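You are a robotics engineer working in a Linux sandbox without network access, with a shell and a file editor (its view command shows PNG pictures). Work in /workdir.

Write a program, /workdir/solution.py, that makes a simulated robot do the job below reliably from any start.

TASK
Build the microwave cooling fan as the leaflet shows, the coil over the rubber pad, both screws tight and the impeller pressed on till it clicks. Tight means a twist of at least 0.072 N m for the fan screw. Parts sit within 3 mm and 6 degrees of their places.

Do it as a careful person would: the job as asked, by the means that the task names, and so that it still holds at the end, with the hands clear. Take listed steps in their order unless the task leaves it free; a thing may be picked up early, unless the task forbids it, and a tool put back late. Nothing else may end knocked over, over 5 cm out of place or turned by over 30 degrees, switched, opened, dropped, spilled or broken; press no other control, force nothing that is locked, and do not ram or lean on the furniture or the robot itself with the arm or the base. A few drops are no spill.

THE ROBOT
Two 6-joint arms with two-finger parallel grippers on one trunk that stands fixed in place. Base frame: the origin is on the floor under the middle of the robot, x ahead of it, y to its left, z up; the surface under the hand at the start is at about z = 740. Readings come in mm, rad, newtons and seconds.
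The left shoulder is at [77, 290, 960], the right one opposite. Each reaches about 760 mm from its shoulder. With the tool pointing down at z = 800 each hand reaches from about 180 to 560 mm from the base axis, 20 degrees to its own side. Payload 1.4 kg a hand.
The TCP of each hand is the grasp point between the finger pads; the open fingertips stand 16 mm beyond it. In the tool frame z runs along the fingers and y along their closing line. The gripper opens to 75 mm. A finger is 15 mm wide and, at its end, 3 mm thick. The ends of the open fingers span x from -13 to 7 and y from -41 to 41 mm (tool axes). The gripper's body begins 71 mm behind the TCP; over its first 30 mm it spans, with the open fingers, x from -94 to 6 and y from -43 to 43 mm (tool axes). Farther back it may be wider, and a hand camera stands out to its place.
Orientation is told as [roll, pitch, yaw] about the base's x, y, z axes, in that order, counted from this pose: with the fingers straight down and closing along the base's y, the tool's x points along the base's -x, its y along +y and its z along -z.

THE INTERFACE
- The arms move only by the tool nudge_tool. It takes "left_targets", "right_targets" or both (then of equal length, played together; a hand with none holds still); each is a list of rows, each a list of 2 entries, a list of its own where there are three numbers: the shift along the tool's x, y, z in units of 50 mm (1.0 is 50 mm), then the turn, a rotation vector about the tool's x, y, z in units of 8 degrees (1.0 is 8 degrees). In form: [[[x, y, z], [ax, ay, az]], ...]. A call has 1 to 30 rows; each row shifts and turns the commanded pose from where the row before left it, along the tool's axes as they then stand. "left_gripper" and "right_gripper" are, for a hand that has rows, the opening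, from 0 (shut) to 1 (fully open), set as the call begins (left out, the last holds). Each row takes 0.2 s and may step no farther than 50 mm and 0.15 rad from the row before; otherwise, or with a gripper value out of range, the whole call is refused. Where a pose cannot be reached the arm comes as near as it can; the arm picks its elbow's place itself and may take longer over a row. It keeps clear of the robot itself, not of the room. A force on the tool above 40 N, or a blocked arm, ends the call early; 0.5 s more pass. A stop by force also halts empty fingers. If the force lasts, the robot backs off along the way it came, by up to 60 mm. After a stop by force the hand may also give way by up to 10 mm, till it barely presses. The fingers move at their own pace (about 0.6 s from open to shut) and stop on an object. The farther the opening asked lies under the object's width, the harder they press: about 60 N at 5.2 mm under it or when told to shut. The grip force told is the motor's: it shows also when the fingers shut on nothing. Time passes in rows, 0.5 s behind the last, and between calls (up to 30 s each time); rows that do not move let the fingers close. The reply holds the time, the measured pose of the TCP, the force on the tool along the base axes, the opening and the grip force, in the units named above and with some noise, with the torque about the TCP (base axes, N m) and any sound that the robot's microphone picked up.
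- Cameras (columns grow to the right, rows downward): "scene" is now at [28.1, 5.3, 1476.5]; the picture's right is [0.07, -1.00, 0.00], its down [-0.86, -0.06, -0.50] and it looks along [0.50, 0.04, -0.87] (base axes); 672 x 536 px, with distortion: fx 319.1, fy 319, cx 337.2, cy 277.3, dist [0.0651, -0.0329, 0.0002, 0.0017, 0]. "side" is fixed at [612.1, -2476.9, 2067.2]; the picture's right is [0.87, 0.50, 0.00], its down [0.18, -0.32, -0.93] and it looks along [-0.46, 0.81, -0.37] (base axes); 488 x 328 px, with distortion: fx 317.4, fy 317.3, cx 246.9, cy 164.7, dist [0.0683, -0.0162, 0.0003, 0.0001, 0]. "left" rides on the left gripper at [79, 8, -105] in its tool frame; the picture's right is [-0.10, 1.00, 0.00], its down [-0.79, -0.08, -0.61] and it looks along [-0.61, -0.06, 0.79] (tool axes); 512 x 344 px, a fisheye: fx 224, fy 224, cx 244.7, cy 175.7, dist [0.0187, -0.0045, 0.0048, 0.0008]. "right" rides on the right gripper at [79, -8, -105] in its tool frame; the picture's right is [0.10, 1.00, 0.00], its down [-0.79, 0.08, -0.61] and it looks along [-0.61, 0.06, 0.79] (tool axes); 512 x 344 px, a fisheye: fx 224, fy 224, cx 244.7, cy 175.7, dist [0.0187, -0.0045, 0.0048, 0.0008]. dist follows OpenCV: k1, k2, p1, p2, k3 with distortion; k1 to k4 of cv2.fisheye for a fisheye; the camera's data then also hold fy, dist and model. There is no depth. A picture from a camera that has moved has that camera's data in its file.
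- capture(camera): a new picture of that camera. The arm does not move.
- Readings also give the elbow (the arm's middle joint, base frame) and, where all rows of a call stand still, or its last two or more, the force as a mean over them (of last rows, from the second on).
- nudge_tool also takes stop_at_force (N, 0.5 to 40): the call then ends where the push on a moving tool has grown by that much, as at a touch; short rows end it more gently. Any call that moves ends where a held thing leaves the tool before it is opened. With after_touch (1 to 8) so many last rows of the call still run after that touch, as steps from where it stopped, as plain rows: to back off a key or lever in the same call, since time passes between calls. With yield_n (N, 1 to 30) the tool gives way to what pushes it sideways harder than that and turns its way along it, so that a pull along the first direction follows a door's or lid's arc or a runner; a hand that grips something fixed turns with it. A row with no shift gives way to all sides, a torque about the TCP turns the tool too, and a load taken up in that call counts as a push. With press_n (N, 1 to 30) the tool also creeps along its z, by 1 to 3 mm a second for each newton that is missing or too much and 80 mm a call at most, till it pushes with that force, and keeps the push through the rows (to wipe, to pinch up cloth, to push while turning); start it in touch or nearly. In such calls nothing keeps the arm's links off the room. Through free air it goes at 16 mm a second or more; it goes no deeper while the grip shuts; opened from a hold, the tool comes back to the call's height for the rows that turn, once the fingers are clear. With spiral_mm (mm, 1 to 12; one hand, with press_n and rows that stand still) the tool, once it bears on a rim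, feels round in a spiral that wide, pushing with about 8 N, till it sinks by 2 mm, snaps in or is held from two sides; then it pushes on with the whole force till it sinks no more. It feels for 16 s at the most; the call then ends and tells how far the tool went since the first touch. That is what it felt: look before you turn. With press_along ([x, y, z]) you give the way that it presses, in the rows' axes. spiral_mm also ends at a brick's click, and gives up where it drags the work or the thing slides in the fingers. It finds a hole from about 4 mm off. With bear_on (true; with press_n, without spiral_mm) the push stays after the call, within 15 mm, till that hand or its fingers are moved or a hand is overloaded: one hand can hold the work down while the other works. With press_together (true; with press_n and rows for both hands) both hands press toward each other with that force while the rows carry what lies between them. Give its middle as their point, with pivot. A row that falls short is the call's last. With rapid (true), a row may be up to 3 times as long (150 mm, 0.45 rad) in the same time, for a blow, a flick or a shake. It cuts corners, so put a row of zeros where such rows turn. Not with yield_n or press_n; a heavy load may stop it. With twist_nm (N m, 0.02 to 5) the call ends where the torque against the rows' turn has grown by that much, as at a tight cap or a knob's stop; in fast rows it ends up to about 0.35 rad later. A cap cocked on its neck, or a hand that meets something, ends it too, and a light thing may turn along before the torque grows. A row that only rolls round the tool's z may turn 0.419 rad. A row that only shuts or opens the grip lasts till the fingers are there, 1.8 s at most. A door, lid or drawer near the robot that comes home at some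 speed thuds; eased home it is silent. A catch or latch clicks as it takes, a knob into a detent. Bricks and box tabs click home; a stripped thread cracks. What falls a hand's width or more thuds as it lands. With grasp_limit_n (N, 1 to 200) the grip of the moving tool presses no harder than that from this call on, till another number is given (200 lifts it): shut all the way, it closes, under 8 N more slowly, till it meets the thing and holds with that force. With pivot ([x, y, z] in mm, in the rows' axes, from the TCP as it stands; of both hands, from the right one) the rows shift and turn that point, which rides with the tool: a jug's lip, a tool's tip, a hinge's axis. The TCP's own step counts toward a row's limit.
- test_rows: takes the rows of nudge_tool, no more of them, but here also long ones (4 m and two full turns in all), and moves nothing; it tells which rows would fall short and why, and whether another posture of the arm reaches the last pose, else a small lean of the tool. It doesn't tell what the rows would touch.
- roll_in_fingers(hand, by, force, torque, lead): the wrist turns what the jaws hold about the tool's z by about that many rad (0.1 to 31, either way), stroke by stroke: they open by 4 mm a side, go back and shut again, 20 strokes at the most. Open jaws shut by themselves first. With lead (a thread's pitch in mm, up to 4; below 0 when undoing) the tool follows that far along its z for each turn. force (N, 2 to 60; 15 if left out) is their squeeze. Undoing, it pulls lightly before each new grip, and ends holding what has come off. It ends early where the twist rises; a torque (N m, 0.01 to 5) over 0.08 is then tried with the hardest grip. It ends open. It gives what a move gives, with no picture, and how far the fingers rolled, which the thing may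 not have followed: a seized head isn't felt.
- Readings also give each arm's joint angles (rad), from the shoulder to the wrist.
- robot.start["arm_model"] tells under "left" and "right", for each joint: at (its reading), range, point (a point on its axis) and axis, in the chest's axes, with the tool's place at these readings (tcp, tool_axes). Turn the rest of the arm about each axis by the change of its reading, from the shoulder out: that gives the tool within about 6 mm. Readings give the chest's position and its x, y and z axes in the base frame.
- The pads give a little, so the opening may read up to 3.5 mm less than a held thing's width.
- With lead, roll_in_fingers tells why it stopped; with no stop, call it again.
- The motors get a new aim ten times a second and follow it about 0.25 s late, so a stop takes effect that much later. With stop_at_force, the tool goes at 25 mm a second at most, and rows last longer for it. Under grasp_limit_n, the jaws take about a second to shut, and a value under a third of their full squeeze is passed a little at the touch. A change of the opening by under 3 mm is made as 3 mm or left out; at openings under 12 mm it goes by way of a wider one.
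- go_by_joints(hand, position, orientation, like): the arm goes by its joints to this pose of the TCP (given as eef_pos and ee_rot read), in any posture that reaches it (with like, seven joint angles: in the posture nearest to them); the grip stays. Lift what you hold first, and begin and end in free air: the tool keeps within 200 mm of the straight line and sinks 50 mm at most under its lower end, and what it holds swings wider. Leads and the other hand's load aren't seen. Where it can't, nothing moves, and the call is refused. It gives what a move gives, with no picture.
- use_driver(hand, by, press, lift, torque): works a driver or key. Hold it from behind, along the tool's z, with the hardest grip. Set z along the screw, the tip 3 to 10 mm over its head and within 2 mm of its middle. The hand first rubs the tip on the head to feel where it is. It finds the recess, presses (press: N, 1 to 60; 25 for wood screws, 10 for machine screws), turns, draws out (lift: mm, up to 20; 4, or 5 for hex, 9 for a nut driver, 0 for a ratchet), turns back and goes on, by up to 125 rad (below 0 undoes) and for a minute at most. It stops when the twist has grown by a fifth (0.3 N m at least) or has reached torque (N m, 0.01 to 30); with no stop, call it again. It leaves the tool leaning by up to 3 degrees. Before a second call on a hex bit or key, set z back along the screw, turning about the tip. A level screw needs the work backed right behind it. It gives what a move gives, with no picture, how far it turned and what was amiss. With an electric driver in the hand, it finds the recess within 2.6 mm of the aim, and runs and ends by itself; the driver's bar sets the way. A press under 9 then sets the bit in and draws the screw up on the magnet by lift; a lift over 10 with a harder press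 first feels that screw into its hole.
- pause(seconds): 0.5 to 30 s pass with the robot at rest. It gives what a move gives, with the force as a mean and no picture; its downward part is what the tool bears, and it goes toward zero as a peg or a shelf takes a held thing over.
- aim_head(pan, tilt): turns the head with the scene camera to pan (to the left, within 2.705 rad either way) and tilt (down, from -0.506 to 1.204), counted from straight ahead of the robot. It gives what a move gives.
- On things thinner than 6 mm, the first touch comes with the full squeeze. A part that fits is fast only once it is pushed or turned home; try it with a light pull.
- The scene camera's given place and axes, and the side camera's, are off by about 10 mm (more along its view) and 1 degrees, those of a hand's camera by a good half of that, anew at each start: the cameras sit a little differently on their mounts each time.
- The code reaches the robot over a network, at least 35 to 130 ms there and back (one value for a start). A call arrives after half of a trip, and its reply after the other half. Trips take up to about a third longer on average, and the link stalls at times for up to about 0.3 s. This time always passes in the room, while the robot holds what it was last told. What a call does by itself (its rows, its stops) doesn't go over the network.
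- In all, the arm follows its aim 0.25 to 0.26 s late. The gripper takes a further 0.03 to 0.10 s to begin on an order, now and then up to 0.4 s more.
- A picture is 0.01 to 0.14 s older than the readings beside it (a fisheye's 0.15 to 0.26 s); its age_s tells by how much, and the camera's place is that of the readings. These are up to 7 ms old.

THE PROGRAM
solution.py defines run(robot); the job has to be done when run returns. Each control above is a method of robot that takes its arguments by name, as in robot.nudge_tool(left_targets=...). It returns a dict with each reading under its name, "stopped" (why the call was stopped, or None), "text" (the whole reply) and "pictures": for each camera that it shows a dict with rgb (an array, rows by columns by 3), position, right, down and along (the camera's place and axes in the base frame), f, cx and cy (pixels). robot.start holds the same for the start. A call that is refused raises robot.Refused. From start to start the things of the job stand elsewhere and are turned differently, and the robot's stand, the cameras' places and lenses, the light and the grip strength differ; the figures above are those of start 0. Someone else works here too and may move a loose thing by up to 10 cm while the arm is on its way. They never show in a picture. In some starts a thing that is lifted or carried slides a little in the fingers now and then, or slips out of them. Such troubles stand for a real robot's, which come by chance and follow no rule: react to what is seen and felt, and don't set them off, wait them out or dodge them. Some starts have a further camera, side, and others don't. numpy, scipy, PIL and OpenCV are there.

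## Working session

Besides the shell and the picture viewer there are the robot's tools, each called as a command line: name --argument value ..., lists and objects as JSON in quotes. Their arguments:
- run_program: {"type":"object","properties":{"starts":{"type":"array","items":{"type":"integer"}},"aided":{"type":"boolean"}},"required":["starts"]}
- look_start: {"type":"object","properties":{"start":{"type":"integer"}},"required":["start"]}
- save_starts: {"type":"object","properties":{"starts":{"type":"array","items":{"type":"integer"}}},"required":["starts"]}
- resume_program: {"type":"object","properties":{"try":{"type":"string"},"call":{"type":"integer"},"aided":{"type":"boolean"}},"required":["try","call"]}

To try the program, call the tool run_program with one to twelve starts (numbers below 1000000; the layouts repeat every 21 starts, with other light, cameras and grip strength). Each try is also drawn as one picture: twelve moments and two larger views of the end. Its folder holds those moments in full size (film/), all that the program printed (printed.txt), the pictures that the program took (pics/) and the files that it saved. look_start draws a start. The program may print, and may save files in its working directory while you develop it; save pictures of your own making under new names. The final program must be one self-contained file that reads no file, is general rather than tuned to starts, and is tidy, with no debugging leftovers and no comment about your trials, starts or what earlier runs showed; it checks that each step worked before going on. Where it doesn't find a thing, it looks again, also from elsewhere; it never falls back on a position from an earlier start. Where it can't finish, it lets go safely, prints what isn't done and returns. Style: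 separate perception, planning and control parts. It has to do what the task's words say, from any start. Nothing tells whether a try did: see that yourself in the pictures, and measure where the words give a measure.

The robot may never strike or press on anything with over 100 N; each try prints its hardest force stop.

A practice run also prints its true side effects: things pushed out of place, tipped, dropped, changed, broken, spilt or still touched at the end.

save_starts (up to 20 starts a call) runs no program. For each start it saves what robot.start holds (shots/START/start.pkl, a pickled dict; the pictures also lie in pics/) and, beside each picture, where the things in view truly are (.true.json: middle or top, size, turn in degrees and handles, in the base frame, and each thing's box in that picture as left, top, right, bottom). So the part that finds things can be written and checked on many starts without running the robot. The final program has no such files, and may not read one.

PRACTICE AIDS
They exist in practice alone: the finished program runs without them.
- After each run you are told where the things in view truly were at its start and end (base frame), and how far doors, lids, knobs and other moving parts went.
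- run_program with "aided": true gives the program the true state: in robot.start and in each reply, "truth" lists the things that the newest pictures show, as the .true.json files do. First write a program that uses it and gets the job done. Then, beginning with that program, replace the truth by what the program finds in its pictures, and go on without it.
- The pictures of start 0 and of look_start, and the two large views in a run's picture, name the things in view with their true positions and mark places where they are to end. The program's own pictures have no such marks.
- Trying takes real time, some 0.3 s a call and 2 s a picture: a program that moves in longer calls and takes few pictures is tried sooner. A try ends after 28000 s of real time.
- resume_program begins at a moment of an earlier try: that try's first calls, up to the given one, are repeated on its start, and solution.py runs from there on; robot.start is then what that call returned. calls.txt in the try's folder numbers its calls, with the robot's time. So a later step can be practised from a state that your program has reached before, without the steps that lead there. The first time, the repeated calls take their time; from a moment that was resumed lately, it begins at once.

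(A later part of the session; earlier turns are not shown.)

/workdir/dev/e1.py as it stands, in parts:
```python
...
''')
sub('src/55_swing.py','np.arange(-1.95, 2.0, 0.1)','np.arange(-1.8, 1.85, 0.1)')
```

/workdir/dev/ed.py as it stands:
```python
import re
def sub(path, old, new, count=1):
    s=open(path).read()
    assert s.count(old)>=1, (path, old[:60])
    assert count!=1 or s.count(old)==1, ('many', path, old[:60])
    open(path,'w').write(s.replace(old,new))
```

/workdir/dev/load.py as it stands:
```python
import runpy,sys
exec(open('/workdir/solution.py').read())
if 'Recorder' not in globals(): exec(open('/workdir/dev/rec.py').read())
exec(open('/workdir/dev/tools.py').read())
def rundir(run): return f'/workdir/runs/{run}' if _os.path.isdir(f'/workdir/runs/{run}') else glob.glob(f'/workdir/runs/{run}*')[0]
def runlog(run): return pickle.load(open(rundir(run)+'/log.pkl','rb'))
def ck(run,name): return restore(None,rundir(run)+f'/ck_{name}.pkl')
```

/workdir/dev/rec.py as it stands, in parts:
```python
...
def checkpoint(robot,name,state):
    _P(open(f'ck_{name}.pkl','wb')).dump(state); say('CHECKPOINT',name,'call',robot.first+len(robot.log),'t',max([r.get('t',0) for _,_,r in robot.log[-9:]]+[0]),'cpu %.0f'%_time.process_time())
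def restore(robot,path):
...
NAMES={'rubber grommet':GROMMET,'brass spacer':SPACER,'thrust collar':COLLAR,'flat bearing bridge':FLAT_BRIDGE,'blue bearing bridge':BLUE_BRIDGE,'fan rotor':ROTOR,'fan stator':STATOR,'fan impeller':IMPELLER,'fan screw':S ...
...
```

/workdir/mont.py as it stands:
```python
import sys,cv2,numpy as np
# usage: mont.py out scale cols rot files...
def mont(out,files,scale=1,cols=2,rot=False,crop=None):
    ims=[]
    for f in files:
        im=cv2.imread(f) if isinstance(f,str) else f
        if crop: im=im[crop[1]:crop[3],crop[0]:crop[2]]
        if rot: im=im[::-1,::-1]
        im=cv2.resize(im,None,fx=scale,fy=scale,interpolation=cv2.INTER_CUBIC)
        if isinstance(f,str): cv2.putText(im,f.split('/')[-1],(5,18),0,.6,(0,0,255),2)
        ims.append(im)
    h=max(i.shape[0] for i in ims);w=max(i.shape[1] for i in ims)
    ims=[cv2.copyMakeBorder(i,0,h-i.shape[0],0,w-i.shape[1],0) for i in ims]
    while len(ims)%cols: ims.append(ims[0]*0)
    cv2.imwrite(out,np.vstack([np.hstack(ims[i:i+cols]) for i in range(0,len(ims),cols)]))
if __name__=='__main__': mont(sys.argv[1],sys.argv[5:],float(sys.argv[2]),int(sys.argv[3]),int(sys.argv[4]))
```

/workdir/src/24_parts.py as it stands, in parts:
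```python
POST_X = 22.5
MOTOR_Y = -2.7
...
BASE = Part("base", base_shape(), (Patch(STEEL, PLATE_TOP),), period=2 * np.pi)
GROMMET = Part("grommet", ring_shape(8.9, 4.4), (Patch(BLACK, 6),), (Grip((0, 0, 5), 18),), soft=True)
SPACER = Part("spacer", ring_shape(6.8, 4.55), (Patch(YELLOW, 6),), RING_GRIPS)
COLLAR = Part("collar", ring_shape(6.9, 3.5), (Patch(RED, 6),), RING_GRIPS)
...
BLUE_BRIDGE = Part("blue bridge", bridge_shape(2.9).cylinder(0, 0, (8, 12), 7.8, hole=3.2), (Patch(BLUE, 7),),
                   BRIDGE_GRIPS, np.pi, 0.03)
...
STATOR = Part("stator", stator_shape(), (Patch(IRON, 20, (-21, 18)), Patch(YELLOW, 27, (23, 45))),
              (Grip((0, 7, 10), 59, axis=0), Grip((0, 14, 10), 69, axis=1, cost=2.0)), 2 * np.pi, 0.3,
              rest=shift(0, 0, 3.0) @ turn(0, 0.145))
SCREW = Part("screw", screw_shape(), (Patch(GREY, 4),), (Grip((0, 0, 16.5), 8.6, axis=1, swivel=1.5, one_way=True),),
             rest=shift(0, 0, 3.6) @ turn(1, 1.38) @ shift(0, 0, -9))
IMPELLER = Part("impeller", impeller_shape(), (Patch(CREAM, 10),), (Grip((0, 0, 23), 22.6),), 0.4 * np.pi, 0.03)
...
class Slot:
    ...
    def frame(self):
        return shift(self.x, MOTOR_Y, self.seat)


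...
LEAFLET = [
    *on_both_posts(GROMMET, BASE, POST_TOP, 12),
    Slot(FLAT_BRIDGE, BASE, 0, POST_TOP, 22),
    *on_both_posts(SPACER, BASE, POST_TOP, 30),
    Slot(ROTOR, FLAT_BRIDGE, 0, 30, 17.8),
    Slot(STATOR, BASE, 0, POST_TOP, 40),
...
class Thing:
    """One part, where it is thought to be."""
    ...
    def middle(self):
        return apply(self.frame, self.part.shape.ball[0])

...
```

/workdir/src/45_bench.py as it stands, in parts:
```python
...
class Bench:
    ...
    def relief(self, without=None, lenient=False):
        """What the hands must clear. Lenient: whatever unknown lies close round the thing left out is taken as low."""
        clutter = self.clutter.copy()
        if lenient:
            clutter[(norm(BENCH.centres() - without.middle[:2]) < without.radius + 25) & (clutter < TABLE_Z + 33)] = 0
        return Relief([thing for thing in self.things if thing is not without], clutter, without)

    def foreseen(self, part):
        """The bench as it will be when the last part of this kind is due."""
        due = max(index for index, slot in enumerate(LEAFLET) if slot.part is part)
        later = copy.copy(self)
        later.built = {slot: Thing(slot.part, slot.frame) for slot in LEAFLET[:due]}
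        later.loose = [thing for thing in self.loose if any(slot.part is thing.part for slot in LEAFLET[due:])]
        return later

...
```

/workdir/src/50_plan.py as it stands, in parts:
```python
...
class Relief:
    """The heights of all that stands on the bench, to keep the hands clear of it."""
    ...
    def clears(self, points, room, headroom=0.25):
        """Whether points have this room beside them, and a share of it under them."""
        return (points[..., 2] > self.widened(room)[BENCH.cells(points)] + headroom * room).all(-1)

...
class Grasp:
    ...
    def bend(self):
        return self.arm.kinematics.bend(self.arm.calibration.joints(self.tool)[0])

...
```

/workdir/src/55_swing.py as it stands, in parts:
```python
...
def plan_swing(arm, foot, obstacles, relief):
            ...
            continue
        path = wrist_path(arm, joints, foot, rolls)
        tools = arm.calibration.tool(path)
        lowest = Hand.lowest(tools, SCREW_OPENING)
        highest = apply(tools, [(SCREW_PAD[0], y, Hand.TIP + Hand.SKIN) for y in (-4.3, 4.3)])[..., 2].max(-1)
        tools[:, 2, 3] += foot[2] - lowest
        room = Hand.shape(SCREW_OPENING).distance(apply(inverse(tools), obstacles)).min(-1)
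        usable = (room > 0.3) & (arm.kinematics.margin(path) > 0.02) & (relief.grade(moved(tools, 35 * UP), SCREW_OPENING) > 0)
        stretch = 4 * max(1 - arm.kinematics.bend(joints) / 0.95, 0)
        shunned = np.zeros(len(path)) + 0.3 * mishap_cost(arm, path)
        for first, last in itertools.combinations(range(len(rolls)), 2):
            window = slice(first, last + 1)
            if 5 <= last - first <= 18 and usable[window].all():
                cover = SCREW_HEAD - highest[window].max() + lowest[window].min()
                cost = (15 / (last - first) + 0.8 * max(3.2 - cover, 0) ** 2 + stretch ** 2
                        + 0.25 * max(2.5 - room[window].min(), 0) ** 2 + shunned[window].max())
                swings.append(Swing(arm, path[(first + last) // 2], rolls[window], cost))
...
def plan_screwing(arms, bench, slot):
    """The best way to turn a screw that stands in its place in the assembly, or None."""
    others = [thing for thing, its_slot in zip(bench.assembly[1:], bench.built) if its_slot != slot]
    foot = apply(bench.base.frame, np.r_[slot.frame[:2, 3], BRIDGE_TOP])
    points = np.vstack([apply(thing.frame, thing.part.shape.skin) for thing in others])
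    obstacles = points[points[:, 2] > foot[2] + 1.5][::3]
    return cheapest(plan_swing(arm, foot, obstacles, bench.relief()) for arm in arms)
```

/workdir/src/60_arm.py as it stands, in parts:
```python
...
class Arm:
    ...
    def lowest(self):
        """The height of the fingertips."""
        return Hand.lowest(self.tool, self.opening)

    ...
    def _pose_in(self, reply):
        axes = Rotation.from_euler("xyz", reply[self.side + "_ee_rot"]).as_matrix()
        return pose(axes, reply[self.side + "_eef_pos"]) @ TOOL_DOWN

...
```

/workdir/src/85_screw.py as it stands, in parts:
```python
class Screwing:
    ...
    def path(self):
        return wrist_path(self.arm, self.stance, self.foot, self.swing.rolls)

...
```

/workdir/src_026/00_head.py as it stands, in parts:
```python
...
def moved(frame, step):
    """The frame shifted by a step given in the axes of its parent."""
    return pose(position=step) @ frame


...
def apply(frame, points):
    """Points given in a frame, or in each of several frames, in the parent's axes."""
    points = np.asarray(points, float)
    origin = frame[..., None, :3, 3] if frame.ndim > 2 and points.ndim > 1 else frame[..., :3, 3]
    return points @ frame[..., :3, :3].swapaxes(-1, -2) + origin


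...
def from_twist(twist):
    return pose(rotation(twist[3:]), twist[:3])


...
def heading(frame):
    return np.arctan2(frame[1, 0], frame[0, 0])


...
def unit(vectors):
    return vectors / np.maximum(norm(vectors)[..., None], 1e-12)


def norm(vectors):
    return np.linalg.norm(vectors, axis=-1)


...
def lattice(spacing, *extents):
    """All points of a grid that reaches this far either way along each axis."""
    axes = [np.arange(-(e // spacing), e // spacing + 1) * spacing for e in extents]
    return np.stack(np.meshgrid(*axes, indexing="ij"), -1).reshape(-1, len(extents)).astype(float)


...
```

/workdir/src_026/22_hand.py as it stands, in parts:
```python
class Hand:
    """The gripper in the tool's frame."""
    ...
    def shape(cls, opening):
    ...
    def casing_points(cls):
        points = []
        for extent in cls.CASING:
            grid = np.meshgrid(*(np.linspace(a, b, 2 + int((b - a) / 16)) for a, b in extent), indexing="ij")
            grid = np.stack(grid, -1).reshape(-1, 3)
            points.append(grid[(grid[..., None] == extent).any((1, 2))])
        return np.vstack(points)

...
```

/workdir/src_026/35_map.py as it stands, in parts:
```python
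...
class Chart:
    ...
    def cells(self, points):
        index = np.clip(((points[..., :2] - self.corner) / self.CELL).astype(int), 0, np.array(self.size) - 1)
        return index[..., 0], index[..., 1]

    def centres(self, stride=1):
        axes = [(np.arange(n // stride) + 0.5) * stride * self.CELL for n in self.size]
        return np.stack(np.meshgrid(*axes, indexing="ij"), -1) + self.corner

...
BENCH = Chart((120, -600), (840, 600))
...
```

```bash
cd /workdir && cat > dev/k2.py <<'E'
exec(open('/workdir/dev/load.py').read())
np.set_printoptions(precision=0,suppress=True,linewidth=200)
c=ck('027_start308','8'); b=c.bench
R=b.relief(); C=BENCH.centres()
for x in range(590,510,-8):
    print(x,np.array([max(R.heights[BENCH.cells(np.array([[x,y,0.]]))][0]-740,0) for y in range(90,-10,-6)]))
st,log=runlog('027_start308')
n,k,r=log[287]
arm=c.arms[0]; aim=arm._pose_in(log[286][2])
for row in k['left_targets']:
    aim=aim@from_twist(np.r_[np.array(row[0])*50,np.array(row[1])*np.radians(8)])
    print(aim[:3,3], Hand.lowest(aim,12).round(), apply(aim,Hand.casing_points())[:,2].min().round())
print(r['text'][:400])
print([ (t['name'],t['centre'],t['size']) for t in log[286][2]['truth'] if t['name'] not in NAMES])
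E
python dev/k2.py; sed -n 1,200p src/35_map.py
```

```text
590 [ 0.  0.  0.  0.  0.  0.  0. 19. 19. 19. 19. 19. 19. 19.  0.  0.  0.]
582 [ 0.  0.  0.  0.  0.  0. 19. 19. 19. 19. 19. 19. 19. 19. 19.  0.  0.]
574 [ 0.  0.  0.  0.  0.  0. 19. 19. 19. 19. 19. 19. 19. 19. 19.  0.  0.]
566 [ 0.  0.  0.  0.  0.  0. 19. 19. 19. 19. 19. 19. 19. 19. 19.  0.  0.]
558 [ 0.  0.  0.  0.  0.  0. 19. 19. 19. 19. 19. 19. 19. 19. 19.  0.  0.]
550 [ 0.  0.  0.  0.  0.  0. 19. 19. 19. 19. 19. 19. 19. 19. 19.  0.  0.]
542 [ 0.  0.  0.  0.  0.  0. 19. 19. 19. 19. 19. 19. 19. 19.  0.  0.  0.]
534 [0 0 0 0 0 0 0 0 0 0 0 0 0 0 0 0 0]
526 [0 0 0 0 0 0 0 0 0 0 0 0 0 0 0 0 0]
518 [0 0 0 0 0 0 0 0 0 0 0 0 0 0 0 0 0]
[636.  42. 784.] 766.0 792.0
[628.  30. 789.] 771.0 796.0
[612.  15. 789.] 771.0 797.0
[583.  -7. 788.] 770.0 797.0
[548. -26. 787.] 769.0 797.0
[511. -40. 786.] 768.0 796.0
[471. -50. 785.] 767.0 795.0
[429. -56. 784.] 766.0 793.0
[391. -56. 782.] 765.0 791.0
[372. -55. 782.] 764.0 790.0
[363. -54. 782.] 764.0 789.0
[358. -54. 782.] 764.0 789.0
[358. -54. 782.] 764.0 789.0
[358. -54. 782.] 764.0 789.0
[364. -48. 772.] 754.0 784.0
t: 507.6
left_eef_pos: [363.3, -45.1, 768.1]
left_ee_rot: [0.039, -0.62, -1.377]
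left_ft_force: [-0.5, 0.8, -0.4]
left_moment: [-0.02, 0.01, -0.02]
left_gripper_width: 12.3
left_gripper_force: 53.2
left_joint angles: [0.789, 0.67, 0.0, 1.909, 0.009, 1.276, -0.492]
left_elbow: [189.9, 169.9, 1167.0]
right_eef_pos: [252.3, -463.4, 951.1]
right_ee_rot: [0.004, 0.037, -0.515]
right_ft_force: [-1.6, 0.
[('rotor block', [552.0, 40.0, 749.0], [48.0, 48.0, 19.0]), ('stator rest', [394.0, 26.0, 745.0], [72.0, 76.0, 11.0])]

# ======================================================================
# Perception: the bench from above
# ======================================================================

class Chart:
    """A grid of cells over the bench; rows run along x and columns along y."""

    CELL = 2.0

    def __init__(self, low, high):
        self.corner = np.array(low, float)
        self.size = tuple(4 * np.ceil((np.array(high) - low) / self.CELL / 4).astype(int))

    def cells(self, points):
        index = np.clip(((points[..., :2] - self.corner) / self.CELL).astype(int), 0, np.array(self.size) - 1)
        return index[..., 0], index[..., 1]

    def centres(self, stride=1):
        axes = [(np.arange(n // stride) + 0.5) * stride * self.CELL for n in self.size]
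        return np.stack(np.meshgrid(*axes, indexing="ij"), -1) + self.corner

    def lay(self, picture, layers, height):
        """A picture's layers laid onto a level plane above the table, and how sharply it sees each cell."""
        coarse = self.centres(4)
        points = np.dstack([coarse, np.full(coarse.shape[:2], TABLE_Z + height)])
        camera = picture.camera
        pixels = cv2.resize(picture.project(apply(inverse(camera), points)).astype(np.float32), self.size[::-1])
        sharpness = (camera[2, 3] - TABLE_Z - height) * 300 ** 2 / norm(points - camera[:3, 3]) ** 3
        return (cv2.remap(layers, pixels, None, cv2.INTER_LINEAR),
                cv2.resize(np.clip(sharpness, 0, 2).astype(np.float32), self.size[::-1]))

    def fuse(self, pictures, masks, colour, height):
        """How well each cell has a colour, the sharper pictures counting more; and how well it is seen."""
        total, weight = np.zeros(self.size, np.float32), np.zeros(self.size, np.float32)
        for picture, mask in zip(pictures, masks):
            laid, sharpness = self.lay(picture, cv2.merge([picture.share(colour) * mask, 255 * mask]), height)
            sharpness *= sharpness / 255
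            total += laid[..., 0] * sharpness
            weight += laid[..., 1] * sharpness
        return total / (weight + 1e-4), weight

    @classmethod
    def around(cls, point, reach):
        return cls(point[:2] - reach, point[:2] + reach)

    @classmethod
    def disc(cls, radius):
        offsets = np.arange(-(radius // cls.CELL), radius // cls.CELL + 1) * cls.CELL
        return (np.hypot(offsets, offsets[:, None]) <= radius).astype(np.uint8)

    @classmethod
    def footprint(cls, points, reach):
        """The cells under these points, in a square of cells whose middle is the origin."""
        half = int(reach / cls.CELL) + 1
        out = np.zeros((2 * half + 1, 2 * half + 1), np.float32)
        out[tuple(np.rint(points[:, :2] / cls.CELL).astype(int).T + half)] = 1
        return out


BENCH = Chart((120, -600), (840, 600))


def search(part, rest, pictures, masks, chart, count, yaws=None):
    """The likeliest poses of a part, with their scores: its colours should show within a rim of bare table."""
    layers = [chart.fuse(pictures, masks, patch.colour, patch.height) for patch in part.patches]
    bare, seen = chart.fuse(pictures, masks, BARE, part.patches[0].height)
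    free = np.where(seen > 1e-3, bare, 0.6).astype(np.float32)
    if yaws is None:
        period = part.period if lean(rest) < 1 else 2 * np.pi
        yaws = np.arange(0, period, np.clip(6 / part.shape.ball[1], 0.12, 0.4)) if period else [0.0]
    skin, reach = part.shape.skin, norm(apply(rest, part.shape.skin)[:, :2]).max() + 10
    scores = np.ones((len(yaws), *chart.size), np.float32)
    for score, yaw in zip(scores, yaws):
        points = apply(turn(2, yaw) @ rest, skin)
        for patch, (layer, _) in zip(part.patches, layers):
            inside = chart.footprint(points[(skin[:, 1] > patch.ys[0]) & (skin[:, 1] < patch.ys[1])], reach)
            score *= mean_under(layer, inside) ** (1 / len(layers))
        whole = chart.footprint(points, reach)
        score *= mean_under(free, cv2.dilate(whole, chart.disc(9)) - cv2.dilate(whole, chart.disc(3))) ** min(2, 35 / reach)
    best, centres, found = scores.max(0), chart.centres(), []
    for _ in range(count):
        cell = np.unravel_index(best.argmax(), best.shape)
        found.append((best[cell], planar(*centres[cell], yaws[scores[:, cell[0], cell[1]].argmax()]) @ rest))
        best[norm(centres - centres[cell]) < max(13, 0.7 * part.shape.ball[1])] = -1
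    return found


def mean_under(layer, cells):
    return np.maximum(cv2.filter2D(layer, -1, cells / cells.sum(), borderType=cv2.BORDER_CONSTANT), 0)


def map_clutter(pictures, things):
    """The heights of whatever else stands on the bench, and the cells that are bare table."""
    masks = [picture.beside(things) for picture in pictures]
    bare, seen = BENCH.fuse(pictures, masks, BARE, 1)
    bare = opened(bare > 0.5, 4)
    outline = max(cv2.findContours(opened(bare, 16), cv2.RETR_EXTERNAL, cv2.CHAIN_APPROX_SIMPLE)[0], key=cv2.contourArea)
    top = cv2.erode(cv2.fillConvexPoly(np.zeros_like(bare), cv2.convexHull(outline), 1), BENCH.disc(6))
    heights, standing = np.zeros(BENCH.size, np.float32), (top > bare) & (seen > 1e-4)
    for level, ceiling in ((3, 11), (11, 20), (20, 32)):
        open_air, seen = BENCH.fuse(pictures, masks, BARE, level)
        heights[standing & (open_air < 0.3) & (seen > 1e-4)] = TABLE_Z + ceiling
    heights = cv2.morphologyEx(heights, cv2.MORPH_OPEN, np.ones((2, 2), np.uint8))
    wooden = cv2.dilate(opened(BENCH.fuse(pictures, masks, WOOD, 10)[0] > 0.4, 4), BENCH.disc(6)) > 0
    heights[wooden] = np.minimum(heights[wooden], TABLE_Z + 19)
    leaflet = find_leaflet(pictures, bare, top, things)
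    if leaflet.any():
        heights[leaflet] = leaning_heights(BENCH.centres()[leaflet])
    return heights, bare * top > 0


def find_leaflet(pictures, bare, top, things):
    """The cells that the leaflet stands on or hides: the wide pale stretch nearest to the first thing."""
    covered = 1 - bare
    for thing in things:
        covered[norm(BENCH.centres() - thing.middle[:2]) < thing.radius] = 0
    pale = cv2.blur(BENCH.fuse(pictures, [picture.clear for picture in pictures], GREY, 1)[0], (25, 25)) > 0.4
    core = (depth_inside(covered) > 58) & (top > 0) & pale
    if core.any():
        labels = cv2.connectedComponents(core.astype(np.uint8))[1]
        core = labels == labels[core][norm(BENCH.centres()[core] - things[0].middle[:2]).argmin()]
    return (depth_inside(~core) < 100) & (opened(covered, 10) > 0)


def leaning_heights(places):
    """How high the leaflet may stand over its places: it leans back from their longest side that faces the robot."""
    middle = places.mean(0)
    angles = np.arctan2(middle[1], middle[0]) + np.arange(-1.2, 1.21, 0.04)
    depths = places @ np.array([np.cos(angles), np.sin(angles)])
    depths -= depths.min(0)
    return TABLE_Z + np.minimum(35 + 3.3 * depths[:, (depths < 14).sum(0).argmax()], 300)


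def opened(cells, radius):
    return cv2.morphologyEx(cells.astype(np.uint8), cv2.MORPH_OPEN, Chart.disc(radius))


def depth_inside(cells):
    """How far (mm) each cell lies inside a region."""
    return Chart.CELL * cv2.distanceTransform(cells.astype(np.uint8), cv2.DIST_L2, 5)
```

```bash
cd /workdir && cat dev/f4.py; ls runs | sed 's/_start/ /' | awk '{a[$1]=a[$1]" "$2"("($2%21)")"}END{for(k in a)print k,a[k]}' | sort | tail -7
```

```text
exec(open('/workdir/dev/load.py').read())
R=dict(enumerate('026_start252 024_start211 026_start233 026_start255 025_start235 026_start257 026_start258 025_start238 024_start218 024_start219 024_start220 026_start242 025_start243 025_start244 026_start245 025_start246 026_start268 025_start248 026_start249 026_start250 026_start251'.split()))
if __name__=='__main__':
  from mont import mont
  ims=[]
  for k in (0,1,2,3,6,7,8,9,10,12,14,16,18,19,20):
    c=ck(R[k],'0'); b=c.bench
    H=Relief(b.things,b.clutter).heights; Hc=b.clutter
    im=np.zeros(H.shape+(3,),np.uint8); im[b.bare]=(70,70,70); im[H>0]=(0,200,0); im[(Hc>0)]=np.c_[0*Hc[Hc>0],0*Hc[Hc>0]+np.clip((Hc[Hc>0]-740)*5,0,200),0*Hc[Hc>0]+255]
    i,j=BENCH.cells(b.base.middle); im=im[max(i-110,0):i+70,j-110:j+110][::-1,::-1].copy()
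    im=cv2.resize(im,None,fx=1.4,fy=1.4,interpolation=cv2.INTER_NEAREST); cv2.putText(im,'%d (%d,%d)'%(k,*b.base.middle[:2]),(3,14),0,.5,(255,255,255),1); ims.append(im)
  mont('/workdir/v/a.png',ims,1.0,5)
021  1(1) 10(10) 3(3) 4(4) 5(5) 7(7)
022  1(1)
023  1(1)
024  210(0) 211(1) 213(3) 215(5) 218(8) 219(9) 220(10) 226(16)
025  233(2) 235(4) 237(6) 238(7) 242(11) 243(12) 244(13) 245(14) 246(15) 248(17) 249(18)
026  233(2) 242(11) 245(14) 249(18) 250(19) 251(20) 252(0) 255(3) 257(5) 258(6) 268(16)
027  294(0) 296(2) 297(3) 300(6) 304(10) 306(12) 308(14) 310(16) 312(18) 313(19) 314(20)
```

```bash
cd /workdir && python - <<'E'
import sys; sys.path.insert(0,'dev')
from ed import sub
sub('src/55_swing.py','stretch = 4 * max(1 - arm.kinematics.bend(joints) / 0.95, 0)','stretch = 4 * max(1 - arm.kinematics.bend(joints) / 0.7, 0)')
E
./build.sh dev/rec.py && cat > dev/k3.py <<'E'
exec(open('/workdir/dev/f4.py').read().split("if __name__")[0])
import sys
SL=[s for s in LEAFLET if s.part is SCREW]
for k in map(int,sys.argv[1:]):
    c=ck(R[k],'0'); b=c.bench; arms=c.arms
    for a in arms: a.mishaps=[]; a.anchor=None
    b.built={}
    l=b.foreseen(COLLAR); F=b.base.frame.copy()
    root=min((a.kinematics.root for a in arms),key=lambda r:norm(r-F[:3,3])); u=unit((root-F[:3,3])*(1,1,0))
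    l.loose=[]; l.clutter=l.clutter*0
    print('L',k,F[:2,3].round(),'yaw %.0f'%np.degrees(heading(F)),'r %.0f'%norm((root-F[:3,3])[:2]))
    for d in (0,22,44,70,100):
        l.base=Thing(BASE,moved(F,d*u)); out=''
        for s in SL:
            w=plan_screwing(arms,l,s)
            out+=' | none' if not w else ' | %s c%.1f st%.1f fw%.2f cov%.1f room%.1f bend%.2f'%(w.arm.side[0],w.cost,np.ptp(w.rolls),w.info[0],*w.info[2:])
        print('   ',d,out,flush=True)
E
time (python dev/k3.py 18 12 20 6 > v/o1.txt & python dev/k3.py 16 14 0 3 > v/o2.txt; wait); cat v/o1.txt v/o2.txt
```

```text
L 18 [552.  13.] yaw 180 r 570
    0  | l c6.8 st0.6 fw0.24 cov1.3 room2.1 bend0.50 | l c3.3 st0.8 fw0.12 cov2.3 room1.0 bend0.61
    22  | l c4.2 st0.6 fw0.18 cov2.1 room1.2 bend0.59 | l c2.8 st1.1 fw0.06 cov2.5 room0.4 bend0.69
    44  | l c3.0 st0.7 fw0.12 cov2.3 room1.6 bend0.67 | l c1.8 st1.0 fw0.00 cov2.5 room2.8 bend0.75
    70  | l c1.6 st1.4 fw0.00 cov2.8 room2.3 bend0.60 | l c1.2 st1.3 fw-0.06 cov2.9 room2.6 bend0.85
    100  | l c1.2 st1.4 fw0.00 cov2.8 room2.3 bend0.92 | l c1.2 st1.3 fw-0.06 cov2.9 room2.6 bend1.10
L 12 [536.  29.] yaw 91 r 547
    0  | l c3.9 st0.7 fw0.18 cov1.9 room1.2 bend0.65 | l c3.4 st0.6 fw0.12 cov2.2 room2.0 bend0.72
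    22  | l c2.7 st0.9 fw0.12 cov2.2 room1.6 bend0.72 | l c2.2 st1.1 fw0.00 cov2.4 room2.9 bend0.61
    44  | l c1.5 st1.5 fw0.00 cov2.7 room2.3 bend0.61 | l c1.2 st1.3 fw-0.06 cov2.9 room2.7 bend0.69
    70  | l c1.2 st1.5 fw-0.06 cov2.7 room3.0 bend0.73 | l c1.2 st1.3 fw-0.06 cov2.9 room2.7 bend0.94
    100  | l c1.2 st1.5 fw-0.06 cov2.7 room2.9 bend1.00 | l c1.2 st1.3 fw-0.06 cov2.9 room2.6 bend1.16
L 20 [498.   1.] yaw -6 r 530
    0  | l c2.0 st1.0 fw0.00 cov2.4 room3.0 bend0.67 | l c3.4 st0.7 fw0.12 cov2.2 room2.4 bend0.58
    22  | l c1.3 st1.2 fw-0.06 cov2.9 room2.9 bend0.74 | l c2.0 st1.1 fw0.06 cov2.5 room1.5 bend0.65
    44  | l c1.3 st1.2 fw-0.06 cov2.9 room2.9 bend0.95 | l c1.2 st1.5 fw0.00 cov2.7 room2.4 bend0.72
    70  | r c1.3 st1.3 fw-0.06 cov2.8 room2.9 bend0.69 | l c1.2 st1.5 fw-0.06 cov2.7 room2.6 bend0.83
    100  | r c1.3 st1.3 fw-0.06 cov2.8 room3.1 bend0.75 | l c1.2 st1.5 fw-0.06 cov2.7 room2.6 bend1.08
L 6 [524.  29.] yaw -26 r 537
    0  | l c1.9 st1.0 fw0.00 cov2.6 room3.0 bend0.64 | l c3.4 st0.7 fw0.18 cov1.9 room4.9 bend0.67
    22  | l c1.3 st1.2 fw-0.06 cov3.2 room2.4 bend0.71 | l c2.5 st0.9 fw0.12 cov2.2 room5.0 bend0.74
    44  | l c1.3 st1.2 fw-0.06 cov3.2 room2.4 bend0.92 | l c1.4 st1.5 fw0.00 cov2.7 room3.0 bend0.63
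    70  | l c1.3 st1.2 fw-0.06 cov3.2 room2.4 bend1.12 | l c1.2 st1.5 fw0.00 cov2.7 room3.0 bend0.90
    100  | l c1.3 st1.2 fw-0.06 cov3.2 room2.4 bend1.32 | l c1.2 st1.5 fw0.00 cov2.7 room3.0 bend1.13
L 16 [507.   6.] yaw 161 r 536
    0  | l c3.4 st0.8 fw0.18 cov1.8 room3.0 bend0.70 | l c1.9 st1.0 fw0.00 cov2.5 room2.8 bend0.66
    22  | l c2.2 st1.1 fw0.06 cov2.5 room2.4 bend0.58 | l c1.4 st1.1 fw-0.06 cov3.2 room2.2 bend0.73
    44  | l c1.3 st1.4 fw0.00 cov2.8 room2.5 bend0.66 | l c1.4 st1.1 fw-0.06 cov3.2 room2.2 bend0.94
    70  | l c1.2 st1.4 fw0.00 cov2.8 room2.5 bend0.92 | l c1.4 st1.1 fw-0.06 cov3.2 room2.2 bend1.14
    100  | l c1.2 st1.4 fw0.00 cov2.8 room2.6 bend1.15 | l c1.4 st1.1 fw-0.06 cov3.2 room2.2 bend1.33
L 14 [ 557. -119.] yaw 10 r 529
    0  | r c1.9 st1.0 fw0.00 cov2.5 room3.1 bend0.74 | r c2.8 st0.9 fw0.12 cov2.2 room4.7 bend0.60
    22  | r c1.2 st1.3 fw-0.06 cov2.9 room2.3 bend0.81 | r c1.8 st1.1 fw0.06 cov2.5 room4.4 bend0.67
    44  | r c1.2 st1.3 fw-0.06 cov2.9 room2.3 bend1.00 | r c1.2 st1.5 fw0.00 cov2.7 room2.5 bend0.74
    70  | r c1.2 st1.3 fw-0.06 cov2.9 room2.3 bend1.19 | r c1.2 st1.5 fw-0.06 cov2.7 room3.0 bend0.85
    100  | r c1.2 st1.3 fw-0.06 cov2.9 room2.3 bend1.38 | r c1.2 st1.5 fw-0.06 cov2.7 room3.0 bend1.09
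L 0 [538. -89.] yaw 88 r 523
    0  | r c1.9 st1.0 fw0.00 cov2.7 room2.0 bend0.64 | r c2.1 st1.1 fw0.06 cov2.5 room1.9 bend0.60
    22  | r c1.2 st1.3 fw-0.06 cov2.9 room3.2 bend0.72 | r c1.2 st1.5 fw0.00 cov2.7 room2.5 bend0.68
    44  | r c1.2 st1.3 fw-0.06 cov2.9 room3.2 bend0.92 | r c1.2 st1.5 fw-0.06 cov2.7 room2.5 bend0.75
    70  | r c1.2 st1.3 fw-0.06 cov2.9 room3.2 bend1.12 | r c1.2 st1.5 fw-0.06 cov2.7 room2.5 bend0.98
    100  | r c1.2 st1.3 fw-0.06 cov2.9 room3.1 bend1.32 | r c1.2 st1.5 fw-0.06 cov2.7 room2.5 bend1.20
L 3 [465.  10.] yaw -104 r 498
    0  | l c1.3 st1.3 fw-0.06 cov2.8 room3.1 bend0.77 | r c1.2 st1.3 fw-0.06 cov3.0 room2.6 bend0.73
    22  | l c1.3 st1.3 fw-0.06 cov2.8 room3.1 bend0.97 | r c1.2 st1.3 fw-0.06 cov3.0 room2.4 bend0.80
    44  | l c1.3 st1.3 fw-0.06 cov2.8 room3.0 bend1.13 | r c1.2 st1.3 fw-0.06 cov3.0 room2.7 bend0.85
    70  | r c1.2 st1.4 fw0.00 cov2.8 room2.5 bend0.67 | r c1.2 st1.3 fw-0.06 cov3.0 room2.4 bend0.90
    100  | r c1.2 st1.4 fw0.00 cov2.8 room2.3 bend0.71 | r c1.2 st1.3 fw-0.06 cov3.0 room2.6 bend0.94
real	0m48.679s
user	1m34.160s
sys	0m0.393s
```

```bash
cd /workdir && cat > dev/k4.py <<'E'
exec(open('/workdir/dev/f4.py').read().split("if __name__")[0])
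from mont import mont
ims=[]
for k in (18,12,20,6,16,14,0,3,2,10):
    c=ck(R[k],'0'); b=c.bench; arms=c.arms; b.built={}
    F=b.base.frame.copy()
    out=''
    for part in (GROMMET,STATOR,SCREW,COLLAR):
        l=b.foreseen(part)
        if part is STATOR: l.loose=[t for t in l.loose if t.part is not STATOR]
        if part is SCREW: pass
        H=Relief(l.loose,l.clutter); 
        plate=apply(F,BASE.shape.skin); plate=plate[plate[:,2]<742]
        best=(0,0,0)
        r0=min(norm((a.kinematics.root-F[:3,3])[:2]) for a in arms)
        for ang in np.pi+np.arange(-1.4,1.41,0.1):
            u=np.array([np.cos(ang),np.sin(ang),0])
            for d in range(4,84,4):
                if not H.clears(plate+d*u,2.0).all(): break
                g=r0-min(norm((a.kinematics.root-F[:3,3]-d*u)[:2]) for a in arms)
                if g>best[0]: best=(g,d,np.degrees(ang-np.pi))
        out+=' | %s gain %.0f d%d a%.0f'%(part.name,*best)
    print(k,'r %.0f'%r0,out)
    l=b.foreseen(SCREW)
    H=Relief([b.base]+l.loose,b.clutter).heights; Hc=b.clutter
    im=np.zeros(H.shape+(3,),np.uint8); im[b.bare]=(70,70,70); im[H>0]=(0,200,0); im[(Hc>0)]=np.c_[0*Hc[Hc>0],0*Hc[Hc>0]+np.clip((Hc[Hc>0]-740)*5,0,200),0*Hc[Hc>0]+255]
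    i,j=BENCH.cells(b.base.middle); im=im[max(i-110,0):i+60,j-100:j+100][::-1,::-1].copy()
    im=cv2.resize(im,None,fx=1.4,fy=1.4,interpolation=cv2.INTER_NEAREST); cv2.putText(im,'%d (%d,%d)'%(k,*b.base.middle[:2]),(3,14),0,.5,(255,255,255),1); ims.append(im)
mont('/workdir/v/a.png',ims,1.0,5)
E
rm -f v/a.png; python dev/k4.py
```

```text
18 r 570  | grommet gain 80 d80 a-29 | stator gain 80 d80 a-29 | screw gain 80 d80 a-29 | collar gain 80 d80 a-29
12 r 547  | grommet gain 80 d80 a-29 | stator gain 80 d80 a-29 | screw gain 80 d80 a-29 | collar gain 80 d80 a-29
20 r 530  | grommet gain 80 d80 a-34 | stator gain 80 d80 a-34 | screw gain 80 d80 a-34 | collar gain 80 d80 a-34
6 r 537  | grommet gain 80 d80 a-29 | stator gain 80 d80 a-29 | screw gain 80 d80 a-29 | collar gain 80 d80 a-29
16 r 536  | grommet gain 80 d80 a-34 | stator gain 80 d80 a-34 | screw gain 80 d80 a-34 | collar gain 80 d80 a-34
14 r 529  | grommet gain 80 d80 a17 | stator gain 80 d80 a17 | screw gain 80 d80 a17 | collar gain 80 d80 a17
0 r 523  | grommet gain 80 d80 a23 | stator gain 80 d80 a23 | screw gain 80 d80 a23 | collar gain 80 d80 a23
3 r 498  | grommet gain 80 d80 a-34 | stator gain 80 d80 a-34 | screw gain 80 d80 a-34 | collar gain 80 d80 a-34
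2 r 476  | grommet gain 80 d80 a17 | stator gain 80 d80 a17 | screw gain 80 d80 a17 | collar gain 80 d80 a17
10 r 494  | grommet gain 80 d80 a34 | stator gain 80 d80 a34 | screw gain 80 d80 a34 | collar gain 80 d80 a34
```

View /workdir/v/a.png

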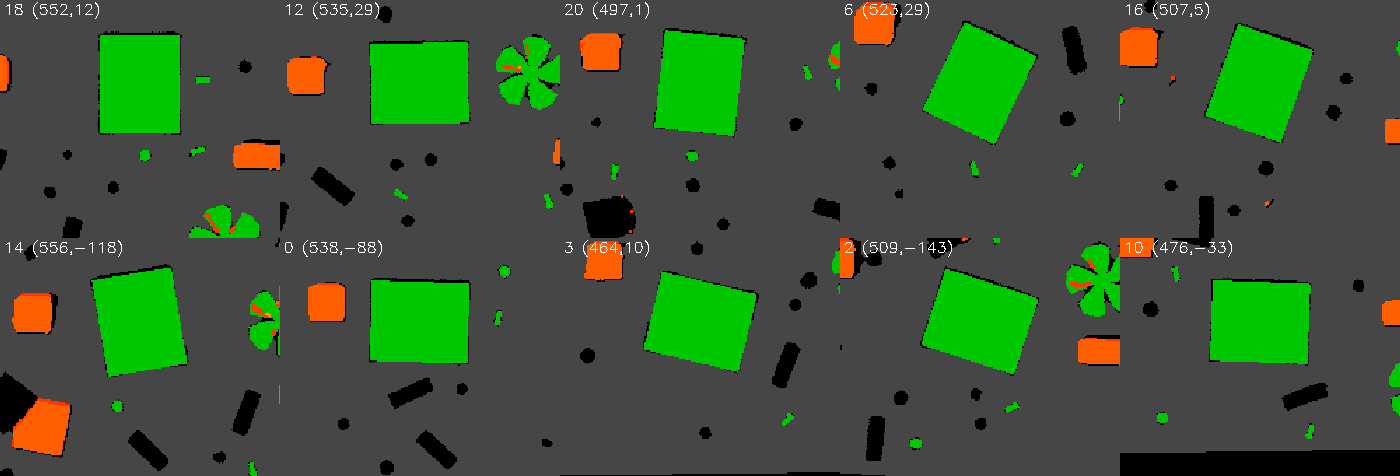

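```bash
cd /workdir && for r in 026_start245 026_start249 026_start251 026_start252 026_start258 026_start268 025_start243 027_start294 027_start300 027_start308 027_start310 027_start312 027_start314; do echo "== $r L$(( ${r##*start} % 21 ))"; awk '/SWING/{f=1} f' runs/$r/say.txt | grep "SWING\|TROUBLE\|CHECKPOINT" | sed 's/  */ /g; s/CHECKPOINT/CK/; s/call [0-9]* //; s/cpu.*//; s/TROUBLE the fingers have missed.*/MISS/; s/TROUBLE the .* has lost.*/LOST/; s/\[[0-9]*\] //; s/SWING/S/' | cut -c1-70 | tr '\n' ';' | cut -c1-700; echo; done
```

```text
== 026_start245 L14
S right [-1.8 -1. ] [ 0. -0.08 2.51 2.46 0.72];CK 11t t 1236.4 ;S right [-0.4 0.5] [0.12 0. 2.19 4.9 0.58];CK 12t t 1699.9 ;CK 13 t 1740.1 ;CK 14 t 1781.0 ;CK end t 1789.6 ;

== 026_start249 L18
S left [-0.5 0.1] [0.24 0.08 1.28 1.9 0.47];CK end t 1900.8 ;

== 026_start251 L20
S left [1. 1.8] [0. 0.08 2.41 2.79 0.68];LOST;S right [-1.8 -0.9] [ 0. -0.08 2.27 3.02 0.66];MISS;S left [1. 1.8] [0. 0.08 2.41 2.78 0.66];CK 11t t 1405.6 ;S left [-0.4 0.3] [0.12 0. 2.24 2.49 0.55];CK end t 1900.8 ;

== 026_start252 L0

== 026_start258 L6
S left [-0.6 0.3] [0.06 0. 2.58 2.14 0.8 ];CK 11t t 1640.8 ;S left [-0.4 0.3] [0.18 0. 1.95 4.82 0.64];MISS;S left [-0.4 0.3] [0.18 0. 1.95 5.1 0.63];CK end t 1901.3 ;

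== 026_start268 L16
S left [-0.4 0.4] [0.12 0. 2.32 4.47 0.52];TROUBLE the base is not where it was;S left [-0.4 0.4] [0.18 0. 1.8 3.34 0.67];MISS;S left [-0.4 0.4] [0.18 0. 1.8 3.22 0.67];CK 11t t 1457.5 ;S left [1. 1.8] [0. 0.08 2.52 3.25 0.62];LOST;S left [1. 1.8] [0. 0.08 2.52 3.38 0.62];CK end t 1900.4 ;

== 025_start243 L12

== 027_start294 L0
S right [-0.3 0.5] [0.06 0. 2.55 2.12 0.78];MISS;S right [-0.3 0.4] [0.12 0. 2.23 2.06 0.92];CK 11t t 1207.4 ;S right [-0.5 0.4] [0.12 0. 2.23 1.88 0.72];MISS;S right [-0.5 0.4] [0.12 0. 2.23 1.84 0.74];MISS;S right [-0.5 0.4] [0.12 0. 2.23 1.83 0.74];MISS;S right [-0.5 0.4] [0.12 0. 2.23 1.89 0.74];LOST;S right [-0.5 0.4] [0.12 0. 2.23 1.87 0.74];MISS;S right [-0.4 0.3] [0.18 0. 1.98 1.15 0.84];MISS;S right [-0.4 0.3] [0.18 0. 1.98 1.09 0.9 ];MISS;S right [-0.4 0.3] [0.18 0. 1.98 1.16 0.89];MISS;CK end t 1732.5 ;

== 027_start300 L6
S left [-0.6 0.3] [0.06 0. 2.57 2.43 0.81];TROUBLE the screw is not in its place;TROUBLE no screw lies within reach;TROUBLE no screw lies within reach;TROUBLE no screw lies within reach;TROUBLE no screw lies within reach;TROUBLE no screw lies within reach;TROUBLE no screw lies within reach;TROUBLE no screw lies within reach;CK end t 1598.5 ;

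== 027_start308 L14
S right [-0.2 0.6] [0.06 0. 2.53 2.23 0.88];CK 11t t 1050.7 ;S right [-0.3 0.4] [0.18 0. 1.96 4.5 0.76];MISS;S right [-0.3 0.4] [0.18 0. 1.96 4.54 0.76];MISS;S right [-0.3 0.4] [0.18 0. 1.96 4.54 0.76];LOST;S right [-0.3 0.4] [0.18 0. 1.96 4.55 0.76];MISS;S right [-0.3 0.4] [0.24 0. 1.47 3.27 0.9 ];MISS;S right [-0.3 0.4] [0.24 0. 1.47 3.28 0.9 ];MISS;S right [-0.2 0.3] [0.3 0. 1.37 2.61 1.03];LOST;S right [-0.2 0.3] [0.3 0. 1.37 2.61 1.03];LOST;CK end t 1547.4 ;

== 027_start310 L16
S left [-0.4 0.4] [0.18 0. 1.77 2.97 0.71];CK 11t t 1195.2 ;S left [-0.4 0.4] [0.12 0. 2.29 1.84 0.96];CK 12t t 1556.1 ;CK 13 t 1649.7 ;CK 14 t 1746.0 ;CK end t 1755.1 ;

== 027_start312 L18
S left [-0.5 0. ] [0.3 0.08 0.88 1.69 0.69];MISS;S left [-0.4 0.1] [0.3 0.08 1.03 1.16 0.62];LOST;S left [-0.4 0.1] [0.3 0.08 1.03 1.25 0.62];MISS;S left [-0.4 0.1] [0.3 0.08 1.04 1.24 0.6 ];LOST;S left [-0.4 0.1] [0.3 0.08 1.03 1.25 0.61];MISS;S left [-0.5 0. ] [0.36 0.08 0.39 0.79 0.78];LOST;S right [0. 0.5] [ 0.3 -0.08 0.97 1.02 0.43];CK 11t t 1618.7 ;S right [-0.3 0.3] [0.24 0. 1.66 3.05 0.79];MISS;S right [-0.3 0.3] [0.24 0. 1.66 3.04 0.72];LOST;S left [-0.3 0.3] [0.24 0. 1.62 3.29 0.89];LOST;S right [-0.3 0.3] [0.24 0. 1.66 3.02 0.73];MISS;S left [-0.3 0.3] [0.24 0. 1.62 3.3 0.9 ];MISS;S right [-0.3 0.3] [0.3 0. 1.2 3.71 0.88];LOST;S left [-0.3 0.3] [0.3 0. 1.15 4.02 1.02];MISS;S right

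== 027_start314 L20
S left [-0.4 0.5] [0.12 0. 2.23 1.49 0.96];MISS;S right [-0.4 0.4] [0.12 0. 2.31 1.01 0.98];CK 11t t 1258.6 ;S right [-0.1 0.6] [ 0.18 -0.08 1.49 1.94 0.79];MISS;S right [-0.4 0.4] [0.12 0. 2.31 1.38 0.62];MISS;S left [-0.3 0.3] [0.18 0. 2.04 1.22 0.74];CK 12t t 1609.4 ;CK 13 t 1653.6 ;CK 14 t 1702.6 ;CK end t 1711.2 ;
```

```bash
cd /workdir && cat > dev/k4.py <<'E'
exec(open('/workdir/dev/f4.py').read().split("if __name__")[0])
for k in (18,12,20,6,16,14,0,3,2,10,19):
    c=ck(R[k],'0'); b=c.bench; arms=c.arms; b.built={}
    F=b.base.frame.copy()
    out=''
    plate=apply(F,np.c_[lattice(4,68,56)+0.0,np.ones(len(lattice(4,68,56)))*2]); 
    posts=apply(F,np.array([(-POST_X,MOTOR_Y,0),(POST_X,MOTOR_Y,0)]))
    def far(v): return max(min(norm((a.kinematics.root-p-v)[:2]) for a in arms) for p in posts)
    r0=far(0)
    for name,keep in (('start',None),('stator',(SPACER,BLUE_BRIDGE,SCREW,COLLAR,IMPELLER)),('blue',(SCREW,COLLAR,IMPELLER)),('tight',(COLLAR,IMPELLER)),('none',())):
        H=Relief([t for t in b.loose if keep is None or t.part in keep],b.clutter)
        best=(999,0,0)
        for ang in np.pi+np.arange(-1.4,1.41,0.1):
            u=np.array([np.cos(ang),np.sin(ang),0])
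            for d in range(4,84,4):
                if not H.clears(plate+d*u,3.0).all(): break
                if far(d*u)<best[0]: best=(far(d*u),d,np.degrees(ang-np.pi))
        out+=' | %s %.0f d%d a%.0f'%(name,*best)
    print(k,'r %.0f'%r0,out)
E
python dev/k4.py
```

```text
18 r 588  | start 542 d80 a-80 | stator 529 d80 a-69 | blue 529 d80 a-69 | tight 529 d80 a-69 | none 508 d80 a-29
12 r 561  | start 494 d76 a-57 | stator 494 d76 a-57 | blue 482 d80 a-34 | tight 482 d80 a-34 | none 482 d80 a-34
20 r 547  | start 479 d80 a63 | stator 479 d80 a63 | blue 479 d80 a63 | tight 479 d80 a63 | none 467 d80 a34
6 r 560  | start 490 d80 a-57 | stator 490 d80 a-57 | blue 490 d80 a-57 | tight 480 d80 a-29 | none 480 d80 a-29
16 r 557  | start 479 d80 a-46 | stator 477 d80 a-34 | blue 477 d80 a-34 | tight 477 d80 a-34 | none 477 d80 a-34
14 r 550  | start 473 d80 a34 | stator 473 d80 a34 | blue 473 d80 a34 | tight 473 d80 a34 | none 470 d80 a17
0 r 535  | start 502 d40 a57 | stator 493 d80 a-29 | blue 455 d80 a29 | tight 455 d80 a29 | none 455 d80 a29
3 r 491  | start 424 d80 a-40 | stator 424 d80 a-40 | blue 424 d80 a-40 | tight 424 d80 a-40 | none 424 d80 a-40
2 r 492  | start 424 d76 a46 | stator 424 d76 a46 | blue 420 d80 a46 | tight 412 d80 a23 | none 412 d80 a23
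10 r 505  | start 446 d80 a74 | stator 446 d80 a74 | blue 425 d80 a34 | tight 425 d80 a34 | none 425 d80 a34
19 r 499  | start 419 d80 a34 | stator 419 d80 a34 | blue 419 d80 a34 | tight 419 d80 a34 | none 419 d80 a34
```

```bash
cd /workdir && sed -n 1,103p src/10_kin.py; grep -h "blocked" runs/02[4-7]*/say.txt | cut -c1-200 | head -8; grep -l "blocked" runs/*/say.txt | head -20
```

```text
# ======================================================================
# Kinematics
# ======================================================================

class Kinematics:
    """One arm. The left arm's angles are mirrored so that both arms share the formulas."""

    SHOULDER = 20.0
    UPPER = 264.0
    FORE = np.array([245.0, 60.0])
    WRIST = 74.0
    HAND = np.array([44.0, 0.0, 166.3])
    REAL_JOINTS = [0, 1, 3, 4, 5, 6]

    def __init__(self, side, start):
        self.sign = np.array([-1, 1, 1, 1, -1, -1] if side == "left" else [1] * 6)
        self.root = np.array([60.0, 300.0 if side == "left" else -300.0, 960.0])
        limits = np.array(start["arm_model"][side]["range"])[self.REAL_JOINTS]
        self.mirror_at = np.array([0, 0, 0, 0, np.pi if side == "left" else 0, 0])
        self.limits = np.sort(self.own_angles(limits.T).T, axis=1)

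    def own_angles(self, angles):
        return self.mirror_at + self.sign * angles

    def frames(self, q):
        """The frame after each joint, and the tool's."""
        q = np.moveaxis(np.asarray(q, float), -1, 0)
        right_angle = np.pi / 2
        out = [shift(*self.root) @ turn(2, q[0])]
        out.append(out[-1] @ shift(self.SHOULDER, 0, 0) @ turn(1, q[1]))
        out.append(out[-1] @ shift(0, 0, self.UPPER) @ turn(1, q[2] - right_angle))
        out.append(out[-1] @ shift(self.FORE[0], 0, self.FORE[1]) @ turn(1, q[3] - right_angle))
        out.append(out[-1] @ shift(0, 0, -self.WRIST) @ turn(0, right_angle - q[4]))
        out.append(out[-1] @ turn(2, -q[5]))
        out.append(out[-1] @ TOOL_DOWN @ shift(*self.HAND))
        return out

    def forward(self, q):
        return self.frames(q)[-1]

    def jacobian(self, q, point=None):
        """How a point of the hand (rows 0 to 2) and the hand's turn (3 to 5) follow each joint."""
        frames = self.frames(q)
        point = frames[-1][..., :3, 3] if point is None else point
        axes = np.stack([sign * frame[..., :3, column] for frame, column, sign
                         in zip(frames, (2, 1, 1, 1, 0, 2), (1, 1, 1, 1, -1, -1))], -2)
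        arms = np.stack([point - frame[..., :3, 3] for frame in frames[:6]], -2)
        return np.swapaxes(np.concatenate([np.cross(axes, arms), axes], -1), -1, -2)

    def solve(self, tools):
        """The joint angles for tool poses; the elbow is straight where they are out of reach."""
        axes = tools[..., :3, :3]
        wrist = tools[..., :3, 3] - axes @ self.HAND - self.root
        swing = np.arctan2(wrist[..., 1], wrist[..., 0])
        local = turn(2, -swing)[..., :3, :3] @ axes @ TOOL_DOWN[:3, :3]
        pitch = np.arctan2(local[..., 0, 2], local[..., 2, 2])
        sideways = np.arcsin(np.clip(-local[..., 1, 2], -1, 1))
        roll = np.arctan2(local[..., 1, 0], local[..., 1, 1])
        out = np.hypot(wrist[..., 0], wrist[..., 1]) - self.SHOULDER + self.WRIST * np.sin(pitch)
        up = wrist[..., 2] + self.WRIST * np.cos(pitch)
        fore = norm(self.FORE)
        cosine = (out ** 2 + up ** 2 - self.UPPER ** 2 - fore ** 2) / (2 * self.UPPER * fore)
        bend = np.arccos(np.clip(cosine, -1, 1))
        shoulder = np.arctan2(out, up) - np.arctan2(fore * np.sin(bend), self.UPPER + fore * np.cos(bend))
        elbow = bend + np.arctan2(self.FORE[1], self.FORE[0])
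        return np.stack([swing, shoulder, elbow, pitch - shoulder - elbow + np.pi, np.pi / 2 - sideways, -roll], -1)

    def within_limits(self, q):
        low, high = self.limits[:, 0] + 0.012, self.limits[:, 1] - 0.012
        low[2] = max(low[2], np.arctan2(self.FORE[1], self.FORE[0]) + 0.02)
        return np.clip(q, low, high)

    def bend(self, q):
        """How far the elbow is from being straight."""
        return q[..., 2] - np.arctan2(self.FORE[1], self.FORE[0])

    def margin(self, q):
        """How far (rad) the joints stay inside their limits, the elbow from being straight and the hand from the trunk."""
        x, y, z = np.moveaxis(apply(self.forward(q), Hand.CORNERS), -1, 0)
        trunk = (x - np.where(np.abs(y) > 420, 50, np.where(z < 955, 152, 112))).min(-1) / 400
        return np.minimum.reduce([np.minimum(q - self.limits[:, 0], self.limits[:, 1] - q).min(-1), (self.bend(q) - 0.2) / 3, trunk])

    def refine(self, q, tool):
        """Joint angles that agree best with both the angle readings and the finer pose reading."""
        here = self.forward(q)
        error = np.r_[tool[:3, 3] - here[:3, 3], rotation_vector(tool[:3, :3] @ here[:3, :3].T)]
        jacobian = self.jacobian(q)
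        noise = np.diag([0.1] * 3 + [0.0007] * 3) ** 2 / 0.001 ** 2
        return q + jacobian.T @ np.linalg.solve(jacobian @ jacobian.T + noise, error)

    def gravity_torques(self, q):
        """Rough torque (N m) of the arm's weight on each joint."""
        frames = self.frames(q)
        at = [frame[..., :3, 3] for frame in frames]
        hand = (frames[6] @ np.array([-35.0, 0.0, -80.0, 1.0]))[..., :3]
        masses = ((1.47, (at[1] + at[2]) / 2, 2), (0.98, (at[2] + at[3]) / 2, 3),
                  (0.47, at[4], 4), (1.1, 0.35 * at[4] + 0.65 * hand, 6))
        torques = 0.0
        for mass, point, joints in masses:
            torques = torques - 9.81e-3 * mass * self.jacobian(q, point)[..., 2, :] * (np.arange(6) < joints)
        return torques


    >> [521] nudge_tool stops so far: 1 | stopped in row 5 (right hand): the arm was blocked; the commanded pose is now the measured one
[521] TROUBLE the right arm was stopped: stopped in row 5 (right hand): the arm was blocked; the commanded pose is now the measured one
    >> [525] nudge_tool stops so far: 1 | stopped in row 5 (right hand): the arm was blocked; the commanded pose is now the measured one
[525] TROUBLE the right arm was stopped: stopped in row 5 (right hand): the arm was blocked; the commanded pose is now the measured one
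    >> [557] nudge_tool stops so far: 2, the hardest at 40 N | stopped in row 5 (right hand): the arm was blocked; the commanded pose is now the measured one
[557] TROUBLE the right arm was stopped: stopped in row 5 (right hand): the arm was blocked; the commanded pose is now the measured one
    >> [589] nudge_tool stops so far: 3, the hardest at 40 N | stopped in row 5 (left hand): the arm was blocked; the commanded pose is now the measured one
[589] TROUBLE the left arm was stopped: stopped in row 5 (left hand): the arm was blocked; the commanded pose is now the measured one
runs/019_start5/say.txt
runs/025_start238/say.txt
runs/025_start243/say.txt
runs/025_start244/say.txt
runs/025_start248/say.txt
```

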